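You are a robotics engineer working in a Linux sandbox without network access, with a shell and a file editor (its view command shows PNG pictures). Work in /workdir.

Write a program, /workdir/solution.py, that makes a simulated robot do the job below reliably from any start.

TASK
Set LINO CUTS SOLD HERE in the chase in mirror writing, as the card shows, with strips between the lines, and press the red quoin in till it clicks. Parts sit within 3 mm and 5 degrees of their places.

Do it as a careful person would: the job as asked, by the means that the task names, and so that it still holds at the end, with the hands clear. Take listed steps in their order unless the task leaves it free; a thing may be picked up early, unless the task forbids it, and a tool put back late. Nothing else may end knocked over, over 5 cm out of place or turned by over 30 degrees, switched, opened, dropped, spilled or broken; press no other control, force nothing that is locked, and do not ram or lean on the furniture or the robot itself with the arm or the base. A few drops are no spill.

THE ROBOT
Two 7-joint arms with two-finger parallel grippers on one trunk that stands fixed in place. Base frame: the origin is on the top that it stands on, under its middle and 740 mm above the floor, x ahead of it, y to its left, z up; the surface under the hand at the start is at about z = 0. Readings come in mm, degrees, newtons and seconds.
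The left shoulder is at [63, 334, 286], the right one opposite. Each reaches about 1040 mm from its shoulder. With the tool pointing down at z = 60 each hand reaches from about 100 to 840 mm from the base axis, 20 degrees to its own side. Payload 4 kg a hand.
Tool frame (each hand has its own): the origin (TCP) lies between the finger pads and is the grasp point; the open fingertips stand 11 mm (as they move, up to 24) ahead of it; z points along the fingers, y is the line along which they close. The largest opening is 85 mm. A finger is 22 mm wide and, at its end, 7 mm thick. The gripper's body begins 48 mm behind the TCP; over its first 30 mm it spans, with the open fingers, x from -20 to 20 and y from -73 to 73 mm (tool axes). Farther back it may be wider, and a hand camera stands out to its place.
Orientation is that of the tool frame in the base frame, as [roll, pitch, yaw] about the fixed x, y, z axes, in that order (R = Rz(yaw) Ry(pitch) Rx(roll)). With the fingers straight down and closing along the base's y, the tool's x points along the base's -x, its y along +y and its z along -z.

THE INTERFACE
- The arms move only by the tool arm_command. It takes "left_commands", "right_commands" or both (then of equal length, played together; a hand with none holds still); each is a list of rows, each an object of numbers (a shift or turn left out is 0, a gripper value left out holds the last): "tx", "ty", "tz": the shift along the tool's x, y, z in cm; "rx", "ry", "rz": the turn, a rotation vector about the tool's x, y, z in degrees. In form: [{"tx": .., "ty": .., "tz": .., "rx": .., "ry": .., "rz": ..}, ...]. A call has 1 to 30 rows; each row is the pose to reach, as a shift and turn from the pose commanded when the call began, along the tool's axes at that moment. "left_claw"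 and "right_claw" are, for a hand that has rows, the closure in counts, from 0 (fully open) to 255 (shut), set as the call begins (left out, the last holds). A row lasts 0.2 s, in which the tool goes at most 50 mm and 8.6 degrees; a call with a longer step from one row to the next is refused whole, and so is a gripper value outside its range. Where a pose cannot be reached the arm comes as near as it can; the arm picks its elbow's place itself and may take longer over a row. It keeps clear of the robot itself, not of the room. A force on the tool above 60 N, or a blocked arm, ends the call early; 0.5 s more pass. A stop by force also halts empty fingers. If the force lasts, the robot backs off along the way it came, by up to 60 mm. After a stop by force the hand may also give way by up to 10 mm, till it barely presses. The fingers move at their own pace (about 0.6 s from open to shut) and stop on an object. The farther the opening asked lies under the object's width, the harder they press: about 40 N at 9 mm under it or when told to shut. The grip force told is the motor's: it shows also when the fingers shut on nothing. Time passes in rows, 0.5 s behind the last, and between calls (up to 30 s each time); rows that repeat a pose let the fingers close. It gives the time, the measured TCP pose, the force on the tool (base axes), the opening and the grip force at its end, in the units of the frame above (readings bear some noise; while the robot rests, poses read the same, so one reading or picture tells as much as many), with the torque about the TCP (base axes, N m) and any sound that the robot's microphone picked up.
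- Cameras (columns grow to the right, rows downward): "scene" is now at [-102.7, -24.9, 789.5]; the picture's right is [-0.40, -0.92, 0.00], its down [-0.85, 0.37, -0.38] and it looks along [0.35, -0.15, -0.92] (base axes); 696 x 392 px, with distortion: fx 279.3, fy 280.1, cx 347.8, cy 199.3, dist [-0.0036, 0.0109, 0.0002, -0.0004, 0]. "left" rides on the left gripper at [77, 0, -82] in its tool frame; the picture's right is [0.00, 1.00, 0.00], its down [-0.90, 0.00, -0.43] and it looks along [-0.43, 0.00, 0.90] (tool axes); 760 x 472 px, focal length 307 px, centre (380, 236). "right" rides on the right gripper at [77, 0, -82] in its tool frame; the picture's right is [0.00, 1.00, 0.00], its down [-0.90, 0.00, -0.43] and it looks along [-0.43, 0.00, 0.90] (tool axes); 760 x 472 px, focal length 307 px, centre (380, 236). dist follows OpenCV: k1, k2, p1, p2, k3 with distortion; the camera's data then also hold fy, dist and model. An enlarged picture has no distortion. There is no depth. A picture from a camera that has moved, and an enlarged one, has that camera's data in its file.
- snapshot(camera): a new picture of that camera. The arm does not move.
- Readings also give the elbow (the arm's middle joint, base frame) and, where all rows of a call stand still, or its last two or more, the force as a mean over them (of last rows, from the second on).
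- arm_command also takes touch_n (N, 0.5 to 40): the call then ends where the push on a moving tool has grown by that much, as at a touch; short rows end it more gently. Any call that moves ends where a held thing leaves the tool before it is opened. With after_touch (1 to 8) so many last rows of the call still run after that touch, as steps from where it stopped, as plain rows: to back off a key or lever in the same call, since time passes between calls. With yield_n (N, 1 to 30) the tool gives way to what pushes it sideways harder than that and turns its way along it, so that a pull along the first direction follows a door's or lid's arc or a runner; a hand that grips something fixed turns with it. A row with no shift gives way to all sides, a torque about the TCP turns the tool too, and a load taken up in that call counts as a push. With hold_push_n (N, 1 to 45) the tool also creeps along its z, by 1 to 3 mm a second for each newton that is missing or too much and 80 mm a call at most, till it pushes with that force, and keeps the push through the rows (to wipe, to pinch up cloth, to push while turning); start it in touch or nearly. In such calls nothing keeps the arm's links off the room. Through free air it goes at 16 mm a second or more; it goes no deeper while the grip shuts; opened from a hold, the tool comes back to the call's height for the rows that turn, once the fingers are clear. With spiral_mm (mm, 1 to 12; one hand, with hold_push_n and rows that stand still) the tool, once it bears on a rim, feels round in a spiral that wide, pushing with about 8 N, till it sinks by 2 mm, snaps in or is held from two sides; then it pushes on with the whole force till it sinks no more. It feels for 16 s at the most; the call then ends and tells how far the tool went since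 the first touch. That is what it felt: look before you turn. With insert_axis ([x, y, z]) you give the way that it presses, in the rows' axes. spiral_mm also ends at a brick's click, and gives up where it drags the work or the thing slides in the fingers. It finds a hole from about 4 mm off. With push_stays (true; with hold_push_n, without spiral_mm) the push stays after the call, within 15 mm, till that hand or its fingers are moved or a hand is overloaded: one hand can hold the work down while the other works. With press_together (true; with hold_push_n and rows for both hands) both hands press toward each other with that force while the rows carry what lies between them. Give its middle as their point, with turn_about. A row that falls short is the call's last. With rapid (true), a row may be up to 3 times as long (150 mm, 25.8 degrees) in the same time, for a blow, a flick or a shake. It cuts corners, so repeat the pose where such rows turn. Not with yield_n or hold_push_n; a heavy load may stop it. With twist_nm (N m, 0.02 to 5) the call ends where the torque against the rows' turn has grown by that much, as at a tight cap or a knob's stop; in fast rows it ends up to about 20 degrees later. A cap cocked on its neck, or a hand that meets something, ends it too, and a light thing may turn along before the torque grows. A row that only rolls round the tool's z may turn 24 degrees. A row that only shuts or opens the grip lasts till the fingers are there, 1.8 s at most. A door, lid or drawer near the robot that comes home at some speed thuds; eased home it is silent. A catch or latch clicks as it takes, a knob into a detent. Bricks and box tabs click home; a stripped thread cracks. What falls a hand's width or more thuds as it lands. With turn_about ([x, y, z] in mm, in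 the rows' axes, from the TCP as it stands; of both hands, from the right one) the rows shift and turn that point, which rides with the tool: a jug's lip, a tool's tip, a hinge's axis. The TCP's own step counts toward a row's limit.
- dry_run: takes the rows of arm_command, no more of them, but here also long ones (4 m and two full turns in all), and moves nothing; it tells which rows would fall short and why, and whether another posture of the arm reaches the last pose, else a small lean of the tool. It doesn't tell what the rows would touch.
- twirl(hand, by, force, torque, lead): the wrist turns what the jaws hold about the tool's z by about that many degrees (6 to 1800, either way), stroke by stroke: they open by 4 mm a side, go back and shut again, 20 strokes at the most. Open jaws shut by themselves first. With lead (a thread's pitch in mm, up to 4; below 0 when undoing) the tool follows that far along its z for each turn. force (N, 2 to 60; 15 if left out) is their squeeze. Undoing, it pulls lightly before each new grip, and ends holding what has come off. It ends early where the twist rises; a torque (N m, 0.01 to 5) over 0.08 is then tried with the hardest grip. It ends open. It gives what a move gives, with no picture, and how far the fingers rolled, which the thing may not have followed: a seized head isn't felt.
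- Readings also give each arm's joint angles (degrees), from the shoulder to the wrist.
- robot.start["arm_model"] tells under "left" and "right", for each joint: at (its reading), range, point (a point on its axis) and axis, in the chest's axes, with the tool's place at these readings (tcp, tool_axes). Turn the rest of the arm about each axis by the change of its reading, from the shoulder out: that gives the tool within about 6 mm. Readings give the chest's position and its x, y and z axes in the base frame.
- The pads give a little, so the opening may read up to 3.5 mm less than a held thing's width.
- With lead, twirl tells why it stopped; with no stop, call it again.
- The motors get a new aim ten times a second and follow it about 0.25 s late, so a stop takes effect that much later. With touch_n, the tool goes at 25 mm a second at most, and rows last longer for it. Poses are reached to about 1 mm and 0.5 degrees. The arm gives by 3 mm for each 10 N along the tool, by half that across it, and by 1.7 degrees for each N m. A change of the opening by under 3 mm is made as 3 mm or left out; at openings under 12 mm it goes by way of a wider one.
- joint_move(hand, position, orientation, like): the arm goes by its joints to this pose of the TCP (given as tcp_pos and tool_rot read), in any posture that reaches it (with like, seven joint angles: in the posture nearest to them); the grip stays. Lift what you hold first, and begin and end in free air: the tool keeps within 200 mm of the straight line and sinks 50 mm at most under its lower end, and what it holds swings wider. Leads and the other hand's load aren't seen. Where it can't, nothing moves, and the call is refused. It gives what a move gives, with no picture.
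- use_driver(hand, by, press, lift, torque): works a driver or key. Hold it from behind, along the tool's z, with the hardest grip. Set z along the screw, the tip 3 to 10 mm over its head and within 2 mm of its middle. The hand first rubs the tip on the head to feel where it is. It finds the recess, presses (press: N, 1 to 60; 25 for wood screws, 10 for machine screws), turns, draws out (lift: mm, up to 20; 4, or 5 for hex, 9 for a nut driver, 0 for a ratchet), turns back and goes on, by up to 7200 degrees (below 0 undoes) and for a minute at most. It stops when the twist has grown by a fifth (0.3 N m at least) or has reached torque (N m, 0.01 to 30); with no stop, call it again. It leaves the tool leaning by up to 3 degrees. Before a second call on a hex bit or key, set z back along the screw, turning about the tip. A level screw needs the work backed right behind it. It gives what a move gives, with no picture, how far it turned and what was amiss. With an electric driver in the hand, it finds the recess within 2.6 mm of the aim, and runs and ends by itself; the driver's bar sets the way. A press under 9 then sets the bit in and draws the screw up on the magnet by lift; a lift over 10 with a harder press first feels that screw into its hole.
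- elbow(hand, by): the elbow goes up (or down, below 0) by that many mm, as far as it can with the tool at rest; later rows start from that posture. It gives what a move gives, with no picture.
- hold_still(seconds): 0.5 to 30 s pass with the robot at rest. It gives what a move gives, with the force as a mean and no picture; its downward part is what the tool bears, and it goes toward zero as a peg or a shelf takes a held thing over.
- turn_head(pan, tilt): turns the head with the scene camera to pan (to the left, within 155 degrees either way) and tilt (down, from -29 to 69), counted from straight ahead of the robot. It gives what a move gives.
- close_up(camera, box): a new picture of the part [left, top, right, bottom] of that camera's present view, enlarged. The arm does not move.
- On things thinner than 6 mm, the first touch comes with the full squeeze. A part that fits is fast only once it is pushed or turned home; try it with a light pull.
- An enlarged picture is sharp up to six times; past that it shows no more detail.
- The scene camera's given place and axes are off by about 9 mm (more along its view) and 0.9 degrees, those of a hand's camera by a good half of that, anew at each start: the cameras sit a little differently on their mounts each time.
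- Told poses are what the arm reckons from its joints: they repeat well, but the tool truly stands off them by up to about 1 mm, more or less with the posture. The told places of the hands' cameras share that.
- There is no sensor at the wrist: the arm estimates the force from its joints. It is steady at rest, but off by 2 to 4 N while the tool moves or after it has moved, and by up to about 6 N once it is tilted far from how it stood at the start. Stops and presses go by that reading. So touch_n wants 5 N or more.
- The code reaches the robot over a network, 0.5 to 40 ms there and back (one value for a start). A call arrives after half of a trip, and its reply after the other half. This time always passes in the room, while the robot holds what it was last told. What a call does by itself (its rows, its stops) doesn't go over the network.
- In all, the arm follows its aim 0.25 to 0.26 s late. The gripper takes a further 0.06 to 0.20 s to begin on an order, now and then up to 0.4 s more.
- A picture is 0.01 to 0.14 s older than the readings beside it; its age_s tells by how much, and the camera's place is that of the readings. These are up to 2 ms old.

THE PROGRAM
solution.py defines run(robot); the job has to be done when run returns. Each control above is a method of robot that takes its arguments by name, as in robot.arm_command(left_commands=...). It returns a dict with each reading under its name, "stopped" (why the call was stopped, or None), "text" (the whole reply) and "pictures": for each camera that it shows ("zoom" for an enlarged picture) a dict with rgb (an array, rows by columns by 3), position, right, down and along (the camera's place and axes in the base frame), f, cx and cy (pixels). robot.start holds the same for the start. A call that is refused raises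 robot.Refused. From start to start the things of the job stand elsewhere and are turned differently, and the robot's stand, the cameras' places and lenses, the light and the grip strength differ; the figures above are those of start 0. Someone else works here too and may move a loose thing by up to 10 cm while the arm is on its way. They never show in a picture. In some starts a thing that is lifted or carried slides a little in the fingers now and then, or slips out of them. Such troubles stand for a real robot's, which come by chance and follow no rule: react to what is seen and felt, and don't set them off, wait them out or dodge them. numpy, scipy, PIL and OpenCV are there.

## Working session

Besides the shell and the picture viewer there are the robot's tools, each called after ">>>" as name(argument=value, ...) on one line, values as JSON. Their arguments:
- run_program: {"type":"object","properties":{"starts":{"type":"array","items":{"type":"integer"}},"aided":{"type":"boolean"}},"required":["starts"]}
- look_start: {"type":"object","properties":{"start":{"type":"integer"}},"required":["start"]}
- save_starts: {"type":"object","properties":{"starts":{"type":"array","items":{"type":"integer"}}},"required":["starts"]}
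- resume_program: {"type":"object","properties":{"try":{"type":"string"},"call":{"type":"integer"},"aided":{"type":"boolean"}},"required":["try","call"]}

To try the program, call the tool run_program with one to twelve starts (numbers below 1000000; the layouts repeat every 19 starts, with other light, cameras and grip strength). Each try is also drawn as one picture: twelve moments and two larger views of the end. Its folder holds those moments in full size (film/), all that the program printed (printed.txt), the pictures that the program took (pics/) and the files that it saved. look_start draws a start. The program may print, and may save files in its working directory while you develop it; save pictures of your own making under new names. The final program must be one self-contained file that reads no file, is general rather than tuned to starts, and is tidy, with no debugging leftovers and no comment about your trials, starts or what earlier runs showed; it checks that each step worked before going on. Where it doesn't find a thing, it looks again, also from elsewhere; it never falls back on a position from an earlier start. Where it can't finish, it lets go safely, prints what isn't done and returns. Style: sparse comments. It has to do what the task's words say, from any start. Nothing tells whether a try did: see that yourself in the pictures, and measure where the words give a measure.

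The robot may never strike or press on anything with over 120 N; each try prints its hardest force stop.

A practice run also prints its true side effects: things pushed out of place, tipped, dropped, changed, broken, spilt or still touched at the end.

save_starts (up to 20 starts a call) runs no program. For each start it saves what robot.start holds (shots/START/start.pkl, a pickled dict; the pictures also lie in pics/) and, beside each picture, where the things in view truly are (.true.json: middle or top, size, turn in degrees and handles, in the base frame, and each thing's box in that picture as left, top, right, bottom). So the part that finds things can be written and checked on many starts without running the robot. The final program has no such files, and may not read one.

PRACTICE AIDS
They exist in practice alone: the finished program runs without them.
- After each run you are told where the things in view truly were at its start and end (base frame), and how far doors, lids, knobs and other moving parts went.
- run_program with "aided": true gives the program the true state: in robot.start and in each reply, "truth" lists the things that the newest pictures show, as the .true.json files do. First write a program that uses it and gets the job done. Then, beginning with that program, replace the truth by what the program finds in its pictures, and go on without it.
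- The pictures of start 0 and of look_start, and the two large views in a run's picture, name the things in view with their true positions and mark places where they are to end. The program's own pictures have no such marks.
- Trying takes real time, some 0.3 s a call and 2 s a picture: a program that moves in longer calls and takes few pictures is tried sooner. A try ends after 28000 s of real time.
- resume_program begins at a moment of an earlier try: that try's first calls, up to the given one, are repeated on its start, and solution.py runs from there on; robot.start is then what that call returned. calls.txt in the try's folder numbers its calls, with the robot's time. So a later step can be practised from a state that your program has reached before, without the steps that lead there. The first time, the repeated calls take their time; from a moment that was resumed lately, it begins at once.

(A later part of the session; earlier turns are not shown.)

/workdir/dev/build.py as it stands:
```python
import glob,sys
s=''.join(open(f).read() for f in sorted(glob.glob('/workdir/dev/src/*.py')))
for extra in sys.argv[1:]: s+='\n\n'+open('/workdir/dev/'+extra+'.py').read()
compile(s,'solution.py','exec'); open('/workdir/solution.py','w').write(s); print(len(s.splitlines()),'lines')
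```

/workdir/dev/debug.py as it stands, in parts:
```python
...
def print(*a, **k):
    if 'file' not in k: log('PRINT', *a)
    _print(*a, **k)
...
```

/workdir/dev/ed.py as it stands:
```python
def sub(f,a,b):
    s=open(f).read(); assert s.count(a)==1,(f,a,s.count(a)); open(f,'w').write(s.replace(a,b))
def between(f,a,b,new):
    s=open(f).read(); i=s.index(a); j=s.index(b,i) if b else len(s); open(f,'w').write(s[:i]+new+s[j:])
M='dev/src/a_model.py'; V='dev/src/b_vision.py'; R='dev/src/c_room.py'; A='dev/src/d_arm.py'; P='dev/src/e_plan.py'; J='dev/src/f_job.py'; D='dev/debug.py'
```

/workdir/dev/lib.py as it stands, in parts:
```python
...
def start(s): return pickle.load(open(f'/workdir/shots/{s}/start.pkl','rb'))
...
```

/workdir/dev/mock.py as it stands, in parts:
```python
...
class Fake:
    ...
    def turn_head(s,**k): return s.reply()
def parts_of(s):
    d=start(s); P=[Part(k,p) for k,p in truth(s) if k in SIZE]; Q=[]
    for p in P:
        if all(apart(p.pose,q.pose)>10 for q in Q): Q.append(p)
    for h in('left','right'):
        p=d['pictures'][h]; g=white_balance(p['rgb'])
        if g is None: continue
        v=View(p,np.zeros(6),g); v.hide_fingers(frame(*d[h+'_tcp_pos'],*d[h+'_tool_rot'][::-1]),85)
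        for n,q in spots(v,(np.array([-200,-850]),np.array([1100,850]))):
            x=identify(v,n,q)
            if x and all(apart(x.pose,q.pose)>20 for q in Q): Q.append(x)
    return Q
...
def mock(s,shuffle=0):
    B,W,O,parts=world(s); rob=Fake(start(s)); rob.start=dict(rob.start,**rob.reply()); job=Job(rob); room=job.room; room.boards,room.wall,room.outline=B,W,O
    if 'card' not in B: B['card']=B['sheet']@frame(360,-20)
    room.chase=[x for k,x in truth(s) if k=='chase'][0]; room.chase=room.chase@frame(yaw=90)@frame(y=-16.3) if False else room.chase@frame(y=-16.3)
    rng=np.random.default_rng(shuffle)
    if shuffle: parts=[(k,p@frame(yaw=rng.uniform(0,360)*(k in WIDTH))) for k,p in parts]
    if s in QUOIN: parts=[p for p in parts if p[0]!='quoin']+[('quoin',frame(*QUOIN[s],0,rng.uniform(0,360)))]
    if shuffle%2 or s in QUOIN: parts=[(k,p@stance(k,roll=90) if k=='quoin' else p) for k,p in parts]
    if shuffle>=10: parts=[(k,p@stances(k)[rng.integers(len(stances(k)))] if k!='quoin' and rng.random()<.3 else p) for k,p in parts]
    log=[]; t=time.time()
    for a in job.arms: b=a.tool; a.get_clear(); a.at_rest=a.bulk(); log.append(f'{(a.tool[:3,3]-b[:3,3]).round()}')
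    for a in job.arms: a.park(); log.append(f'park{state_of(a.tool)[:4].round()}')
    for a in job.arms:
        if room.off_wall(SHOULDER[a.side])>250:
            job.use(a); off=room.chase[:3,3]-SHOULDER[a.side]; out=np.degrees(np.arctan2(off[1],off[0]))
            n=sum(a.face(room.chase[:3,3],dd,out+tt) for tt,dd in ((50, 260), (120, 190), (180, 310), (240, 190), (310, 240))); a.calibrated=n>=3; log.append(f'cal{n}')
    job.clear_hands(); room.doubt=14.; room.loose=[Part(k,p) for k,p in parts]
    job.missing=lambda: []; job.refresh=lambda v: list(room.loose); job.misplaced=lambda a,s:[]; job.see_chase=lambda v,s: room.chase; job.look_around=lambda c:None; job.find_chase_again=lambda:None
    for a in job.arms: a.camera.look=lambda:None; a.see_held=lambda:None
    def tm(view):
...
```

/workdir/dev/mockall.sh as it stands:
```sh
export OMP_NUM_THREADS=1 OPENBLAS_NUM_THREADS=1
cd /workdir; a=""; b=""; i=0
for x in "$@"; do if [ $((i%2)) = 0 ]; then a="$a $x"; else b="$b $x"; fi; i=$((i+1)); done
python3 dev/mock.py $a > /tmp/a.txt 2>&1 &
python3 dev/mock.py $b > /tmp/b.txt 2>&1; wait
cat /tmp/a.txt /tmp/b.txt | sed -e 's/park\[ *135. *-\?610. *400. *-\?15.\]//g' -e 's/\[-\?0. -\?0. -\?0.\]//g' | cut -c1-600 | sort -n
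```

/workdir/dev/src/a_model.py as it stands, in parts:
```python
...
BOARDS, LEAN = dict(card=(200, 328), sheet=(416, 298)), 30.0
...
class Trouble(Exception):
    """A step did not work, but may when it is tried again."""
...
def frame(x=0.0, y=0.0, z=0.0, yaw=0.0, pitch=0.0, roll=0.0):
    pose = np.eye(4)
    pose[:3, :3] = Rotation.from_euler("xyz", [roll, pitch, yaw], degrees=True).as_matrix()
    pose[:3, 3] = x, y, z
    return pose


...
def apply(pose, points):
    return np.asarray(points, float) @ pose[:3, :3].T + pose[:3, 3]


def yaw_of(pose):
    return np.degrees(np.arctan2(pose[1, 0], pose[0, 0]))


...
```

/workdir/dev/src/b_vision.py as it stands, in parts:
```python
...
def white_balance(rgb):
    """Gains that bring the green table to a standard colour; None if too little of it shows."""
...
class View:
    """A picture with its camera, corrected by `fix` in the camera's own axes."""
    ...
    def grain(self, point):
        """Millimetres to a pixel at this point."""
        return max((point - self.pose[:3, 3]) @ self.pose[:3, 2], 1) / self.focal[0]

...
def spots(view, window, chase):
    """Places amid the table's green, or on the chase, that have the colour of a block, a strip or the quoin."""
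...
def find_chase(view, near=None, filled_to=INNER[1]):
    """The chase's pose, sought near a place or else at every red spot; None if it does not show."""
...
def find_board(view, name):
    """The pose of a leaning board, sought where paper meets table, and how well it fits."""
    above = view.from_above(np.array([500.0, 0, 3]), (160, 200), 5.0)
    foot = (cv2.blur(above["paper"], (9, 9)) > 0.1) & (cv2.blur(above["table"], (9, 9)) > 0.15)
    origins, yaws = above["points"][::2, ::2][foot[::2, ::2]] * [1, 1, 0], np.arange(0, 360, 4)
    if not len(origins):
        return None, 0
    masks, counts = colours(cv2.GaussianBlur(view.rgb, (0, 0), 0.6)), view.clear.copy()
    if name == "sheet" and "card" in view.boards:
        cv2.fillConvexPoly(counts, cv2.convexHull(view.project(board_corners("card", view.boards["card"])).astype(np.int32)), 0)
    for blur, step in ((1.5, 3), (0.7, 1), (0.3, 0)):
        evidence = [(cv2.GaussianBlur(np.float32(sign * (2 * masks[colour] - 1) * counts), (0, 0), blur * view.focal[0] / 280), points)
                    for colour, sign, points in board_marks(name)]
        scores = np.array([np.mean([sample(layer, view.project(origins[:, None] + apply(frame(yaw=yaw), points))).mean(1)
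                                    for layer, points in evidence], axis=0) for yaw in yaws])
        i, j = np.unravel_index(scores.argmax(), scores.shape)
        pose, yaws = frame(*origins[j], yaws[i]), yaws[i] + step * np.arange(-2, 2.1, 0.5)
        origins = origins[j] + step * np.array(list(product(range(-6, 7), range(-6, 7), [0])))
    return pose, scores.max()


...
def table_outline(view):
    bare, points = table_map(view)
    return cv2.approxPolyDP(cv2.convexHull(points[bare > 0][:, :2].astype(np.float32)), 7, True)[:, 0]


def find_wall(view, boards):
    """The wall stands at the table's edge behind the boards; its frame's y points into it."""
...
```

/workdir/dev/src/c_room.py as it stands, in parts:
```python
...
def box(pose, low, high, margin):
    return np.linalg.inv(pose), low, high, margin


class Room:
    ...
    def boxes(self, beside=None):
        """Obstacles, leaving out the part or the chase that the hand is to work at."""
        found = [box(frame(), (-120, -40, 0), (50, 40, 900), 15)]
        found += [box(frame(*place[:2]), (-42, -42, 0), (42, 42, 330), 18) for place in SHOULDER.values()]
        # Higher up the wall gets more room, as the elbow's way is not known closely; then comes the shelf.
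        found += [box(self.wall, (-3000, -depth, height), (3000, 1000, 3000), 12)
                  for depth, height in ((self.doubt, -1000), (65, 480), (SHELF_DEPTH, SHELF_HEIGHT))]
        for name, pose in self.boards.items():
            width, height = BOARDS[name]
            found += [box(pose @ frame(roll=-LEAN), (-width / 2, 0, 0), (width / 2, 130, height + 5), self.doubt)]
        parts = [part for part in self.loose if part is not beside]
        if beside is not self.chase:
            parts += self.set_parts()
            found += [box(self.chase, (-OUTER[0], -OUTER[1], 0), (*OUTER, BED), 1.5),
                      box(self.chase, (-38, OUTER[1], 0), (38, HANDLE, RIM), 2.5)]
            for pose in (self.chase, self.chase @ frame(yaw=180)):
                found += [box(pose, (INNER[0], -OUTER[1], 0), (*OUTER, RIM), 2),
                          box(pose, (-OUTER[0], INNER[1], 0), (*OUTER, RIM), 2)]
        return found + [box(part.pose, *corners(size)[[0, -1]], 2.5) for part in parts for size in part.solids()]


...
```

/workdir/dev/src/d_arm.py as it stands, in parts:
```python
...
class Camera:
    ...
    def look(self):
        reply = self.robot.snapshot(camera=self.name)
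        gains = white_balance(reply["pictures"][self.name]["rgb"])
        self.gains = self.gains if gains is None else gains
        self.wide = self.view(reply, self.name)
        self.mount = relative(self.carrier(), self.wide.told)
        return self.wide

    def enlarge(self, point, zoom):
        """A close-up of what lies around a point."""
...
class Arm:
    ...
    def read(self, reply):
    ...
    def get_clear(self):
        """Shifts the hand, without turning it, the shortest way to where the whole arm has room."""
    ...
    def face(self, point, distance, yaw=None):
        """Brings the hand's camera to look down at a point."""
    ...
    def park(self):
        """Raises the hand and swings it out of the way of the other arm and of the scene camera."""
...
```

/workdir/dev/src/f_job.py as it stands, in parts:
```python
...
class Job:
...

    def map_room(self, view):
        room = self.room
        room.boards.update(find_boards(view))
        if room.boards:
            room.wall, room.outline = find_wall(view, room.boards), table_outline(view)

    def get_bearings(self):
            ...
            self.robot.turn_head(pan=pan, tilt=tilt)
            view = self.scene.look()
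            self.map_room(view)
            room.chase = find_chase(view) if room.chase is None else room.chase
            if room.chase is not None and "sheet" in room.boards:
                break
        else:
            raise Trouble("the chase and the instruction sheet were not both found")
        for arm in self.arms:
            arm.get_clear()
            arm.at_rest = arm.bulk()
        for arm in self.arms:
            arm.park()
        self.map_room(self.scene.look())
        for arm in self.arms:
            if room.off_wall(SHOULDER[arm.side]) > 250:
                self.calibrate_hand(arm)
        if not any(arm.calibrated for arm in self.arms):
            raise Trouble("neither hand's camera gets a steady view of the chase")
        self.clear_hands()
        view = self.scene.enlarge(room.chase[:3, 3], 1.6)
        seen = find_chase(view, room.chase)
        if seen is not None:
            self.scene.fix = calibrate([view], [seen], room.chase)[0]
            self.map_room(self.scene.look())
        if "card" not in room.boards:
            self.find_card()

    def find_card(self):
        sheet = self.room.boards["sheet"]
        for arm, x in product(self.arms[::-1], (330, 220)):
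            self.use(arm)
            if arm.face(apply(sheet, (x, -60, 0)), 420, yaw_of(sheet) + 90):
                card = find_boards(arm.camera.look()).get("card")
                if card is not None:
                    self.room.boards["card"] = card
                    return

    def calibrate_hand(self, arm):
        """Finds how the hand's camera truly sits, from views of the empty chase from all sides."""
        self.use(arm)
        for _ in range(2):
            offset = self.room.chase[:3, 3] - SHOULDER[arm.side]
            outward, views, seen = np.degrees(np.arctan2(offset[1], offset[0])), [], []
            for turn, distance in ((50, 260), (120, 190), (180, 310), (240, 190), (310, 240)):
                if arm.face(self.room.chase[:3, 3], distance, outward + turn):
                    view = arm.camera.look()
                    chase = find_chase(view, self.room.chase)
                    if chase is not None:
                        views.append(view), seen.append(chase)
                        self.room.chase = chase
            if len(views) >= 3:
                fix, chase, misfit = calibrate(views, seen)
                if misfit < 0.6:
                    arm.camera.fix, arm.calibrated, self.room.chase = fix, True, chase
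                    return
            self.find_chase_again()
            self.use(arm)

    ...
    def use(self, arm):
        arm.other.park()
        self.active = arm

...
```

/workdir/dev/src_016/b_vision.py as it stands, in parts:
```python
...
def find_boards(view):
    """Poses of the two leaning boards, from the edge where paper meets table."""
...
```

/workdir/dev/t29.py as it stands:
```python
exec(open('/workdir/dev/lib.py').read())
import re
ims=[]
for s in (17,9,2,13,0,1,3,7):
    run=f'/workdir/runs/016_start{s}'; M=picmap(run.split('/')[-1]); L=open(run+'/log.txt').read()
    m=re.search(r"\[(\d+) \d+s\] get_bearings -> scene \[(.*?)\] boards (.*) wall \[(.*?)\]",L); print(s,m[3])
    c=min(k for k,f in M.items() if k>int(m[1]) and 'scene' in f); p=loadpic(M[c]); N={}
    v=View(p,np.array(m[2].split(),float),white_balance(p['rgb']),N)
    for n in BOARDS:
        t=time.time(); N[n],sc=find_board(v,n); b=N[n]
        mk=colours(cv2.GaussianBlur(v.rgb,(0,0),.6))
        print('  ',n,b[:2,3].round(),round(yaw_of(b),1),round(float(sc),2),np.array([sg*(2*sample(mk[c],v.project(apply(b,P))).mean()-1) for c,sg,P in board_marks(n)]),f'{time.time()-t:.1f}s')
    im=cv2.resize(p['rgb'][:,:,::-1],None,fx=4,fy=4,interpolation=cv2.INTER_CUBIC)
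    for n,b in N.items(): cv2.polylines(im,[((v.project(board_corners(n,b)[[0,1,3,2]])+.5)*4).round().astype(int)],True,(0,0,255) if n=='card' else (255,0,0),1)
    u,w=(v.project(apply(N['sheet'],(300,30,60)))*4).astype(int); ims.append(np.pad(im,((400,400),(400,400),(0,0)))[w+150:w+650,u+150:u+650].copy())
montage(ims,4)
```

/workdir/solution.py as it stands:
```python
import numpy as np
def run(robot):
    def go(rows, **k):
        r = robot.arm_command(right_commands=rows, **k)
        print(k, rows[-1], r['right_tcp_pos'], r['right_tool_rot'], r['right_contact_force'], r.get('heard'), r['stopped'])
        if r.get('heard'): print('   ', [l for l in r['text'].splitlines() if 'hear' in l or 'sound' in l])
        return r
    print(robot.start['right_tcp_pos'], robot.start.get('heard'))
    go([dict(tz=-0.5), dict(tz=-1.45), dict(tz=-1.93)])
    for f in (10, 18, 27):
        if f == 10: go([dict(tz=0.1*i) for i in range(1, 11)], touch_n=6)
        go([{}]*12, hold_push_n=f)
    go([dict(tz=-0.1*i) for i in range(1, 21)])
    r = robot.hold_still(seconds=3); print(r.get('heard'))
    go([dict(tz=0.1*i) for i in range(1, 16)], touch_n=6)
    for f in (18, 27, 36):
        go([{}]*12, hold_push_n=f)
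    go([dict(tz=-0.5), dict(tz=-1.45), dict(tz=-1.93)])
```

View /workdir/pics/a.png

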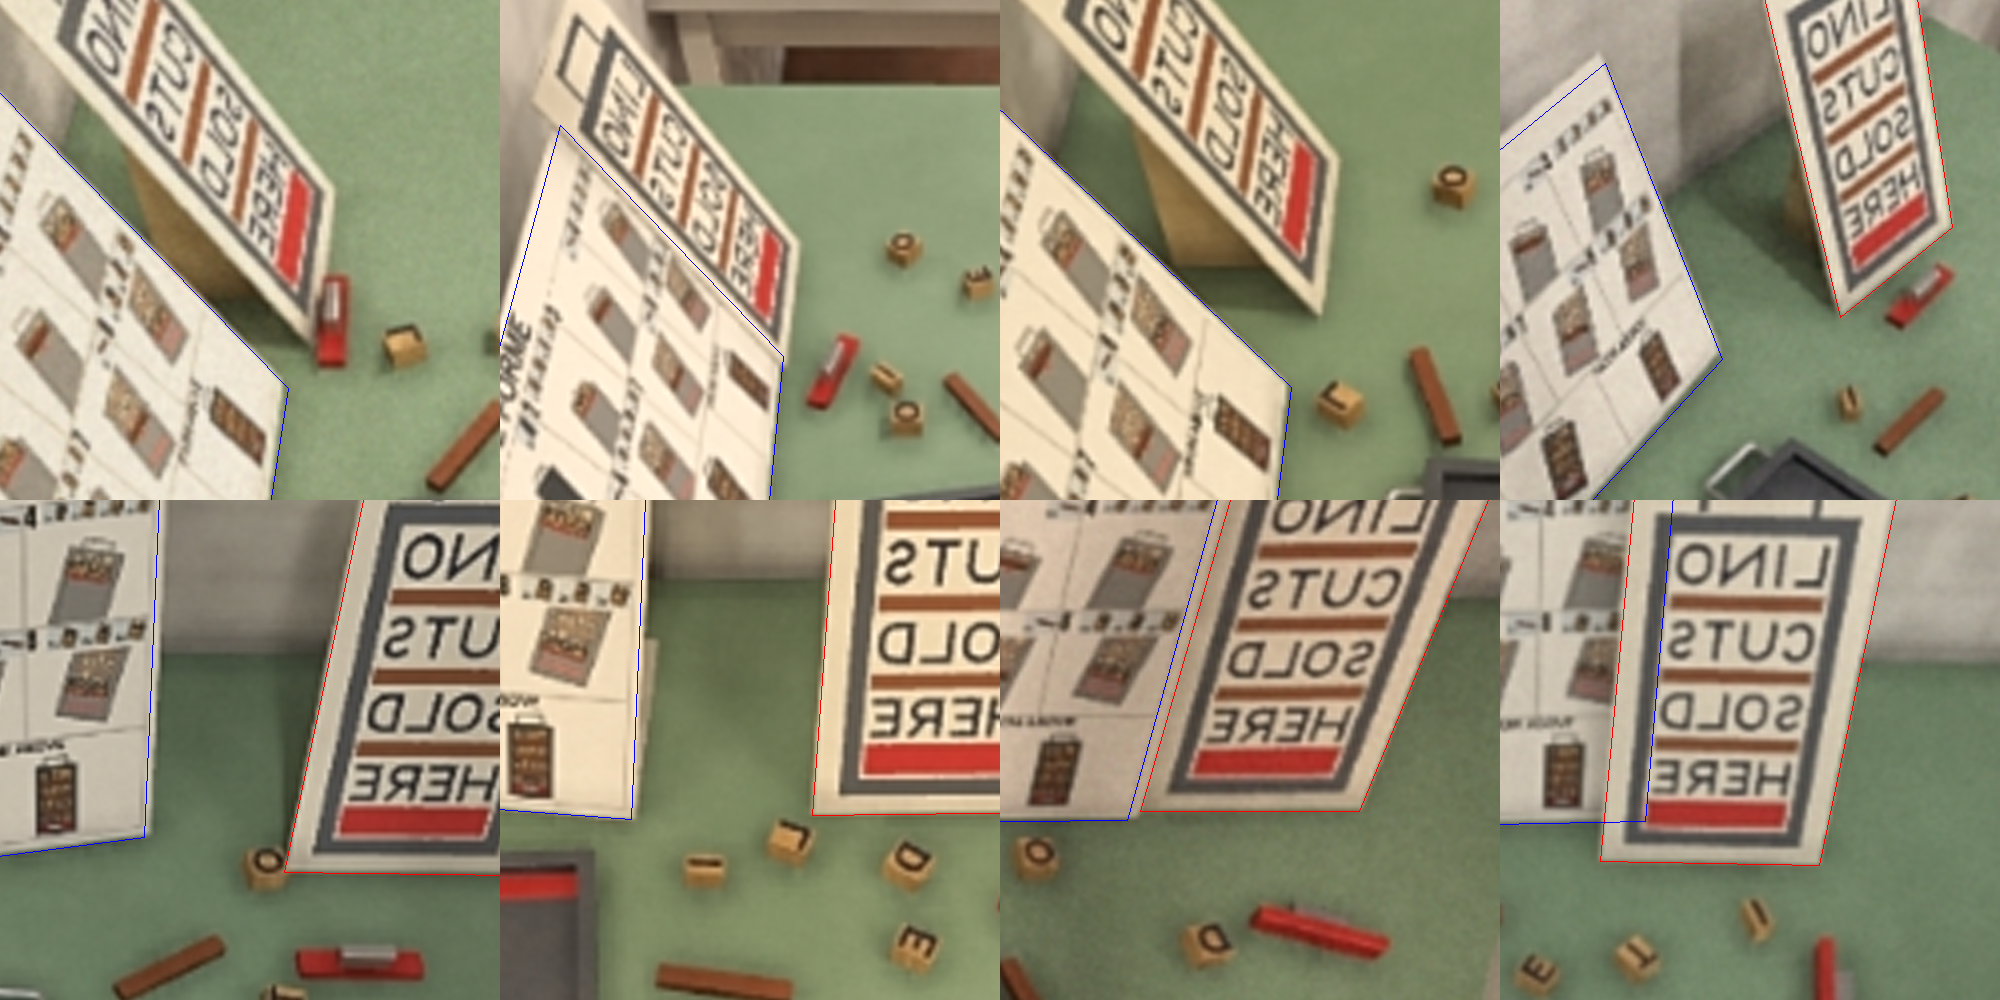

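```bash
cd /workdir; cat > /tmp/e.py <<'E'
exec(open('dev/ed.py').read())
sub(V,'''    origins, yaws = above["points"][::2''','''    if name == "card":
        foot &= cv2.blur(above["quoin"], (41, 41)) > 0.02
    origins, yaws = above["points"][::2''')
E
python3 /tmp/e.py; python3 dev/t29.py | head -12
```

```text
17 {'sheet': array([488., 216.,   0.,   0.]), 'card': array([886., 194.,   0.,  -1.])}
   card [838. 195.] -0.5 0.41 [ 0.64 -0.06  0.71  0.74  0.91  0.49 -0.43] 0.2s
   sheet [485. 215.] -0.5 0.78 [0.79 0.88 0.96 0.5  0.8 ] 1.1s
9 {'sheet': array([558. , 198. ,   0. ,  -0.5]), 'card': array([836., 192.,   0.,  -3.])}
   card [847. 191.] 0.0 0.39 [ 0.95  0.86  0.87 -0.2   0.83  0.13 -0.71] 0.2s
   sheet [552. 196.] 1.0 0.73 [ 0.98  0.84  0.93 -0.3   0.85] 1.3s
2 {'sheet': array([454. , 214. ,   0. ,  -0.5]), 'card': array([846. , 194. ,   0. ,  -1.5])}
   card [842. 190.] -1.0 0.61 [ 0.84  0.99  0.87  0.6   0.89  0.45 -0.29] 0.2s
   sheet [455. 210.] 0.0 0.72 [0.85 0.95 0.95 0.06 0.81] 1.2s
13 {'sheet': array([508.,   8.,   0., -37.]), 'card': array([ 800., -314.,    0.,  -47.])}
   card [ 800. -317.] -45.5 0.69 [ 0.97  0.88  0.97  0.51  0.95  0.69 -0.14] 0.2s
   sheet [503.   7.] -36.5 0.81 [0.75 0.94 0.99 0.6  0.78] 1.1s
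```

```bash
cd /workdir; cat > /tmp/e.py <<'E'
exec(open('dev/ed.py').read())
between(J,'    def map_room(self, view):','        for arm in self.arms:\n            arm.get_clear()','''    def see_board(self, camera, view, name):
        pose, score = find_board(view, name)
        if name == "card" and 0.2 < score < 0.75:
            pose, score = find_board(camera.enlarge(apply(pose, (0, 60, 100)), view.grain(pose[:3, 3]) / 1.2), name)
        if score > 0.48:
            self.room.boards[name] = pose

    def map_room(self):
        room, view = self.room, self.scene.look()
        for name in BOARDS:
            self.see_board(self.scene, view, name)
        if room.boards:
            room.wall, room.outline = find_wall(view, room.boards), table_outline(view)
        return view

    def get_bearings(self):
        room = self.room
        for pan, tilt in ((0, 62), (-30, 55), (30, 55), (0, 45)):
            self.robot.turn_head(pan=pan, tilt=tilt)
            view = self.map_room()
            room.chase = find_chase(view) if room.chase is None else room.chase
            if room.chase is not None and "sheet" in room.boards:
                break
        else:
            raise Trouble("the chase and the instruction sheet were not both found")
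''')
sub(J,'''            arm.park()
        self.map_room(self.scene.look())''','''            arm.park()
        self.map_room()''')
sub(J,'''            self.map_room(self.scene.look())
        if "card"''','''            self.map_room()
        if "card"''')
between(J,'    def find_card(self):','    def calibrate_hand','''    def find_card(self):
        sheet = self.room.boards["sheet"]
        for arm, x in product(self.arms[::-1], (330, 220)):
            if "card" not in self.room.boards:
                self.use(arm)
                if arm.face(apply(sheet, (x, -20, 60)), 420, yaw_of(sheet) + 90):
                    self.see_board(arm.camera, arm.camera.look(), "card")

''')
sub(J,'''        if "card" not in room.boards:
            self.find_card()
''','''        self.find_card()
''')
sub(R,'''        parts = [part for part in self.loose if part is not beside]''','''        if "card" not in self.boards:
            # As long as the card has not been seen, all the place beside the sheet is kept for it.
            found += [box(self.boards["sheet"] @ frame(roll=-LEAN), (200, -50, 0), (520, 130, BOARDS["card"][1]), self.doubt)]
        parts = [part for part in self.loose if part is not beside]''')
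E
python3 /tmp/e.py
cat > dev/t27.py <<'E'
exec(open('/workdir/dev/lib.py').read())
for s in range(19):
    p=start(s)['pictures']['scene']; N={}; v=View(p,np.zeros(6),white_balance(p['rgb']),N); out=[]
    for n in BOARDS:
        b,sc=find_board(v,n)
        if sc>.48: N[n]=b
        out.append(f'{n} {b[:2,3].round()} {yaw_of(b):.0f} {sc:.2f}' if b is not None else 'None')
    print(s,*out)
E
python3 dev/t27.py; grep -n "find_boards" dev/*.py dev/src/*.py | cut -c1-120
```

```text
0 card [ 517. -435.] -92 0.86 sheet [521.   5.] -81 0.74
1 card [ 504. -232.] -90 0.94 sheet [518. 222.] -96 0.68
2 card [ 542. -187.] 170 -0.03 sheet [446. 215.] 0 0.65
3 card [ 473. -581.] -89 0.50 sheet [ 464. -268.] -89 0.80
4 card [ 492. -554.] -93 0.89 sheet [ 523. -213.] -95 0.78
5 card [ 516. -660.] -91 0.55 sheet [ 540. -378.] -89 0.57
6 card [ 506. -241.] -90 0.97 sheet [533. 170.] -84 0.78
7 card [ 483. -208.] -91 0.81 sheet [526.  48.] -88 0.61
8 card [ 481. -510.] -93 0.95 sheet [500. -87.] -98 0.67
9 card [720. 143.] 172 -0.03 sheet [550. 185.] 1 0.58
10 card [ 483. -238.] -92 0.92 sheet [477. 100.] -88 0.78
11 card [ 496. -476.] -91 0.81 sheet [522. -92.] -96 0.74
12 card [806. 182.] -1 0.26 sheet [464. 184.] -3 0.74
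13 card [ 796. -304.] -45 0.67 sheet [501.  19.] -36 0.78
14 card [ 424. -186.] -89 0.81 sheet [457. 120.] -92 0.77
15 card [ 502. -478.] -93 0.73 sheet [ 512. -106.] -89 0.75
16 card [ 499. -246.] -90 0.89 sheet [524.  78.] -90 0.69
17 card [918. 189.] 1 0.07 sheet [499. 216.] 0 0.63
18 card [ 663. -175.] -45 0.50 sheet [473.  75.] -47 0.73
dev/mock.py:38:        d=start(s); p=d['pictures']['scene']; v=View(p,np.zeros(6),white_balance(p['rgb'])); B=find_board
dev/t1.py:7:    B=find_boards(v)
dev/t12.py:7:    v=V(s,4); B=find_boards(v); w=find_wall(v,B); sh=B['sheet']
dev/t12.py:26:    d=start(s); p=d['pictures']['scene']; v=View(p,np.zeros(6),white_balance(p['rgb'])); B=find_boards(v);
dev/t13.py:6:    v=V(r,2); B=find_boards(V(r,0)); w=find_wall(v,B); o=table_outline(v)
dev/t4.py:6:    B=find_boards(v); W=find_wall(v,B); O=table_outline(v)
dev/v1_debug.py:427:def find_boards(view):
dev/v1_debug.py:929:        room.boards.update(find_boards(view))
dev/v1_debug.py:964:                card = find_boards(arm.camera.look()).get("card")
```

```bash
cd /workdir; cat > /tmp/e.py <<'E'
exec(open('dev/ed.py').read())
sub(J,'if score > 0.48:','if score > 0.45:')
K='dev/mock.py'
sub(K,"""v=View(p,np.zeros(6),white_balance(p['rgb'])); B=find_boards(v)
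""","""B={}; v=View(p,np.zeros(6),white_balance(p['rgb']),B)
        for n in BOARDS:
            b,sc=find_board(v,n)
            if sc>.45: B[n]=b
""")
sub(K,"""    if 'card' not in B: B['card']=B['sheet']@frame(360,-20)
""","")
sub(K,"""    for a in job.arms:
        if room.off_wall""","""    if 'card' not in B: B['card']=frame(*{2:(842,190),9:(847,191),12:(806,182),17:(838,195)}[s])
    for a in job.arms:
        if room.off_wall""")
sub(K,"spots(v,(np.array([-200,-850]),np.array([1100,850])))","spots(v,(np.array([-200,-850]),np.array([1100,850])),frame(5000))")
E
python3 /tmp/e.py; mkdir -p dev/oldworld; mv dev/world*.pkl dev/oldworld/; python3 - <<'E'
import pickle
print(pickle.load(open('/workdir/dev/quoins.pkl','rb')))
E
time bash dev/mockall.sh $(seq 0 18)
```

```text
{1: array([ 367.        , -307.70577137]), 3: array([ 357.04276641, -610.42181871]), 7: array([ 343.0628336 , -320.63673022]), 8: array([ 409.45723359, -497.42181871]), 10: array([ 328.5, -227.5]), 11: array([ 389.92181871, -453.54276641]), 15: array([ 448.04276641, -410.92181871]), 16: array([ 326.        , -179.29422863]), 17: array([771.0628336 , 186.13673022]), 18: array([ 591.21491151, -317.89439999])}
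0   park[164. 716. 380. -15.] park[ 164. -716.  380.   15.] cal5 cal5 lL/10 lL lI/10 lI rN/10 rN lO ls rC rU lT rS rs rS rO rO rL/20 rL rD rs - lE lR lE rq | rows 2817 calls 323 cpu 17
1  [ 0. 30.  0.] park[164. 716. 380. -15.] park[ 164. -716.  380.   15.] cal5 cal5 rL rI lN lO ls rC/22 rC lU rT/10 rT rS rs rS/10 rS rO rL rD ls lH lE - - lq/30 lq | rows 2656 calls 300 cpu 14
2  [ 0. 30.  0.] park[311. 475. 400. -60.] park[ 164. -716.  380.   15.] cal5 cal5 lL rI rN rO rs rC rU rT rS ls lS lO/30 lO rL/20 rL rD rs rs - rE rR - - | rows 2488 calls 342 cpu 10
3   park[164. 716. 380. -15.] park[ 164. -716.  380.   15.] cal5 cal5 - - rN rO/20 lO ls lC lU rT lS ls lS/20 lS rO/10 lO - rD ls lH/10 lH lE lR - rq lq/45 lq | rows 2688 calls 304 cpu 17
4   park[164. 716. 380. -15.] park[ 164. -716.  380.   15.] cal5 cal5 rL lI lN rO ls lC/10 lC lU rT rS ls rS/10 lS rO lO rL/10 lL lD ls/10 ls - lE lR - rq lq | rows 2917 calls 332 cpu 16
5   park[164. 716. 380. -15.] park[ 164. -716.  380.   15.] cal5 cal5 rL - rN rO rs rC/10 rC lU - lS ls lS rO lO rL/10 lL - rs ls rH/10 lH rE lE lR - rq lq | rows 2895 calls 329 cpu 18
6  [ -0. -60.   0.] park[164. 716. 380. -15.] park[ 164. -716.  380.   15.] cal5 cal5 rL rI lN lO ls lC/10 lC lU rT lS rs rS/10 rS rO lL lD ls rH rE - - rq | rows 2490 calls 282 cpu 10
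7   park[164. 716. 380. -15.] park[ 164. -716.  380.   15.] cal5 cal5 rL rI lN lO rs lC rU/10 rU rT rS rs rS lO/30 rO lL rD/10 rD ls - rE - - lq/30 lq | rows 2666 calls 301 cpu 14
8   park[164. 716. 380. -15.] park[ 164. -716.  380.   15.] cal5 cal5 lL/10 lL rO/31 rI/20 rI rN/10 rN rO ls lC lU rT/20 rT rS ls lS lO/40 lO - rD ls lH lE lR - lq/45 lq | rows 3099 calls 350 cpu 30
9  [-30.   0.   0.]  park[ 164. -716.  380.   15.] cal5 cal5 rL lI lN lO ls rC rC rU rT/20 rT rS rs lS lO/40 lO rL rD rs - rE - - lq | rows 2512 calls 287 cpu 14
10  [-30.  60.   0.] park[164. 716. 380. -15.] park[ 164. -716.  380.   15.] cal5 cal5 rL rI lN lN lO ls lC rU lT/10 lT lS rs rS lO/20 rO rL/20 rL rD ls - - - - lq/30 lq | rows 2785 calls 302 cpu 15
11   park[164. 716. 380. -15.] park[ 164. -716.  380.   15.] cal5 cal5 rL rI rN rO rs rC rU lT/10 lT lS ls rS/10 lS rO/20 lO lL lD rs - rE - - lq/45 lq | rows 2509 calls 288 cpu 12
12  [ 0. 30.  0.] park[311. 475. 400. -60.] park[ 164. -716.  380.   15.] cal5 cal5 rL lI lN rO rs lC rU rT rS rs rS rO/30 rO lL/30 lL lD ls lH lE lR - - | rows 2352 calls 344 cpu 9
13   park[164. 716. 380. -15.] park[ 164. -716.  380.   15.] cal5 cal5 rL rI lN rO rs lC/10 rC rU rT rS rs lS rO lL rD ls - rE lR - rq | rows 2665 calls 286 cpu 8
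14  [ 0. 30.  0.] park[164. 716. 380. -15.] park[ 164. -716.  380.   15.] cal5 cal5 lL lI lN rO rs rC lU lT rT rS rs lS lO lL/10 rL lD/10 rD rs - rE - - rq/6 | rows 2582 calls 288 cpu 12
15   park[164. 716. 380. -15.] park[ 164. -716.  380.   15.] cal5 cal5 rL lI lN rO rs lC/10 lC lU lT rS rs rS lO/10 lO - lD ls lH rE/10 lE lR - lq/45 lq | rows 2533 calls 298 cpu 12
16  [-0. 90. -0.] park[164. 716. 380. -15.] park[ 164. -716.  380.   15.] cal5 cal5 rL lI rN rO rs lC lU lT lS ls - lO/10 rO rL rD rs rH rE lR - rq/30 rq | rows 2505 calls 280 cpu 10
17  [ 0. 30.  0.]  park[ 164. -716.  380.   15.] cal5 cal5 lL rI/20 rI rN rO rs lC lU rT/40 rT rS rs rS rO lL lL rD/10 rD ls rH lE lR - lL/10 !!!no hand can get at the quoin [array([782., 176.])] | rows 2911 calls 329 cpu 25
18   park[164. 716. 380. -15.] park[ 164. -716.  380.   15.] cal5 cal5 lL rI lN/20 lN rO rs lC/20 lC rU rT rS/20 rS rs lS/30 lS rO rL/10 rL rD rs lH lE - lE rq/45 lq | rows 3200 calls 359 cpu 23
real	3m0.670s
user	5m31.690s
sys	0m3.843s
```

```bash
cd /workdir; cat dev/t26.py; python3 dev/t26.py 2>&1 | tail -8; sed -i "s/\[('quoin',frame(\*QUOIN\[s\],0,rng.uniform(0,360)))\]/[('quoin',frame(*QUOIN[s],0,rng.uniform(0,360)) if s!=17 else frame(770,178,0,3))]/; s/if shuffle%2 or s in QUOIN:/if shuffle%2 or s in QUOIN and s!=17:/" dev/mock.py; python3 dev/mock.py 17 | cut -c1-500
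```

```text
exec(open('/workdir/dev/lib.py').read())
import re
run='016_start17'; M=picmap(run); L=open(f'/workdir/runs/{run}/log.txt').read()
fix=np.array(re.findall(r'calibrate_hand -> \[(.*?)\]',L)[0].split(),float)
B=dict(sheet=frame(488,216,0,0),card=frame(886,194,0,-1))
p=loadpic(M[543]); v=View(p,fix,white_balance(p['rgb']),B); v.hide_fingers(frame(755.4,181.3,77.3,3.8,-49.9,-179.8),26)
q=Part('quoin',frame(773.8,183.4,0,4)); print(find_again(v,q,(0,)),q.pose[:3,3],yaw_of(q.pose))
print(best_lying(v,['quoin'],q.middle(),(0,))[:2], v.fit(part_edges('quoin'),q.pose,(4,2,1.2))[1])
g=white_balance(loadpic(M[45])['rgb']) if 45 in M else 1
p=loadpic(M[53]); v=View(p,np.array([-1.01,0.47,5.32,-0.79,-0.1,-1.15]),white_balance(p['rgb']),B)
r=identify(v,'quoin',np.array([780,180,12.])); print(r and (r.pose[:3,3],yaw_of(r.pose)), best_lying(v,['quoin'],q.middle(),(0,))[:2])
ims=[]
d=start(17); pl=d['pictures']['left']; vl=View(pl,np.zeros(6),white_balance(pl['rgb']),B); pr=d['pictures']['right']; vr=View(pr,np.zeros(6),white_balance(pr['rgb']),B)
for w in (v,vl,vr):
    m=w.from_above(q.middle(),100,1.0,False); im=(np.dstack([m['grey'],m['table'],m['quoin']])*255).clip(0,255).astype(np.uint8)
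    ims.append(cv2.resize(sample(w.rgb,w.project(m['points'])).clip(0,255).astype(np.uint8)[::-1,:,::-1],None,fx=2,fy=2))
    for lying in stances('quoin'):
        a,sh,pose=cover_near(w,Part('quoin',cover(w,'quoin',[frame(*q.middle()[:2],0,y)@lying for y in range(0,360,10)],48,2.0)[2]),4)
        s=silhouette('quoin',pose,w.pose[:3,3],q.middle(),100,1.0); j=im.copy()
        for k in (1,2): cv2.drawContours(j,cv2.findContours((s==k).astype(np.uint8),1,1)[0],-1,(255,255,255),1)
        j=cv2.resize(j[::-1],None,fx=2,fy=2); cv2.putText(j,f'{a:.0f} {sh:.2f}',(4,14),0,0.5,(0,255,255),1); ims.append(j)
montage(ims,3)
True [764.78 178.97   0.  ] 3.1493173502450746
(np.float32(1956.5104), np.float64(0.7854317045269219)) 1.0
None (np.float32(1578.8251), np.float64(0.4974244087089438))
17 [0. 0. 0.] [ 0. 30.  0.] park[135. 610. 400. -15.] park[ 164. -716.  380.   15.] cal5 cal5 lL rI/20 rI rN rO rs lC lU rT/40 rT rS rs rS rO lL lL rD/10 rD ls rH lE lR - lL lq/10 lq | rows 3111 calls 355 cpu 26
```

```bash
cd /workdir; python3 dev/build.py debug; cp -r dev/src dev/src_018
```

```text
1787 lines
```

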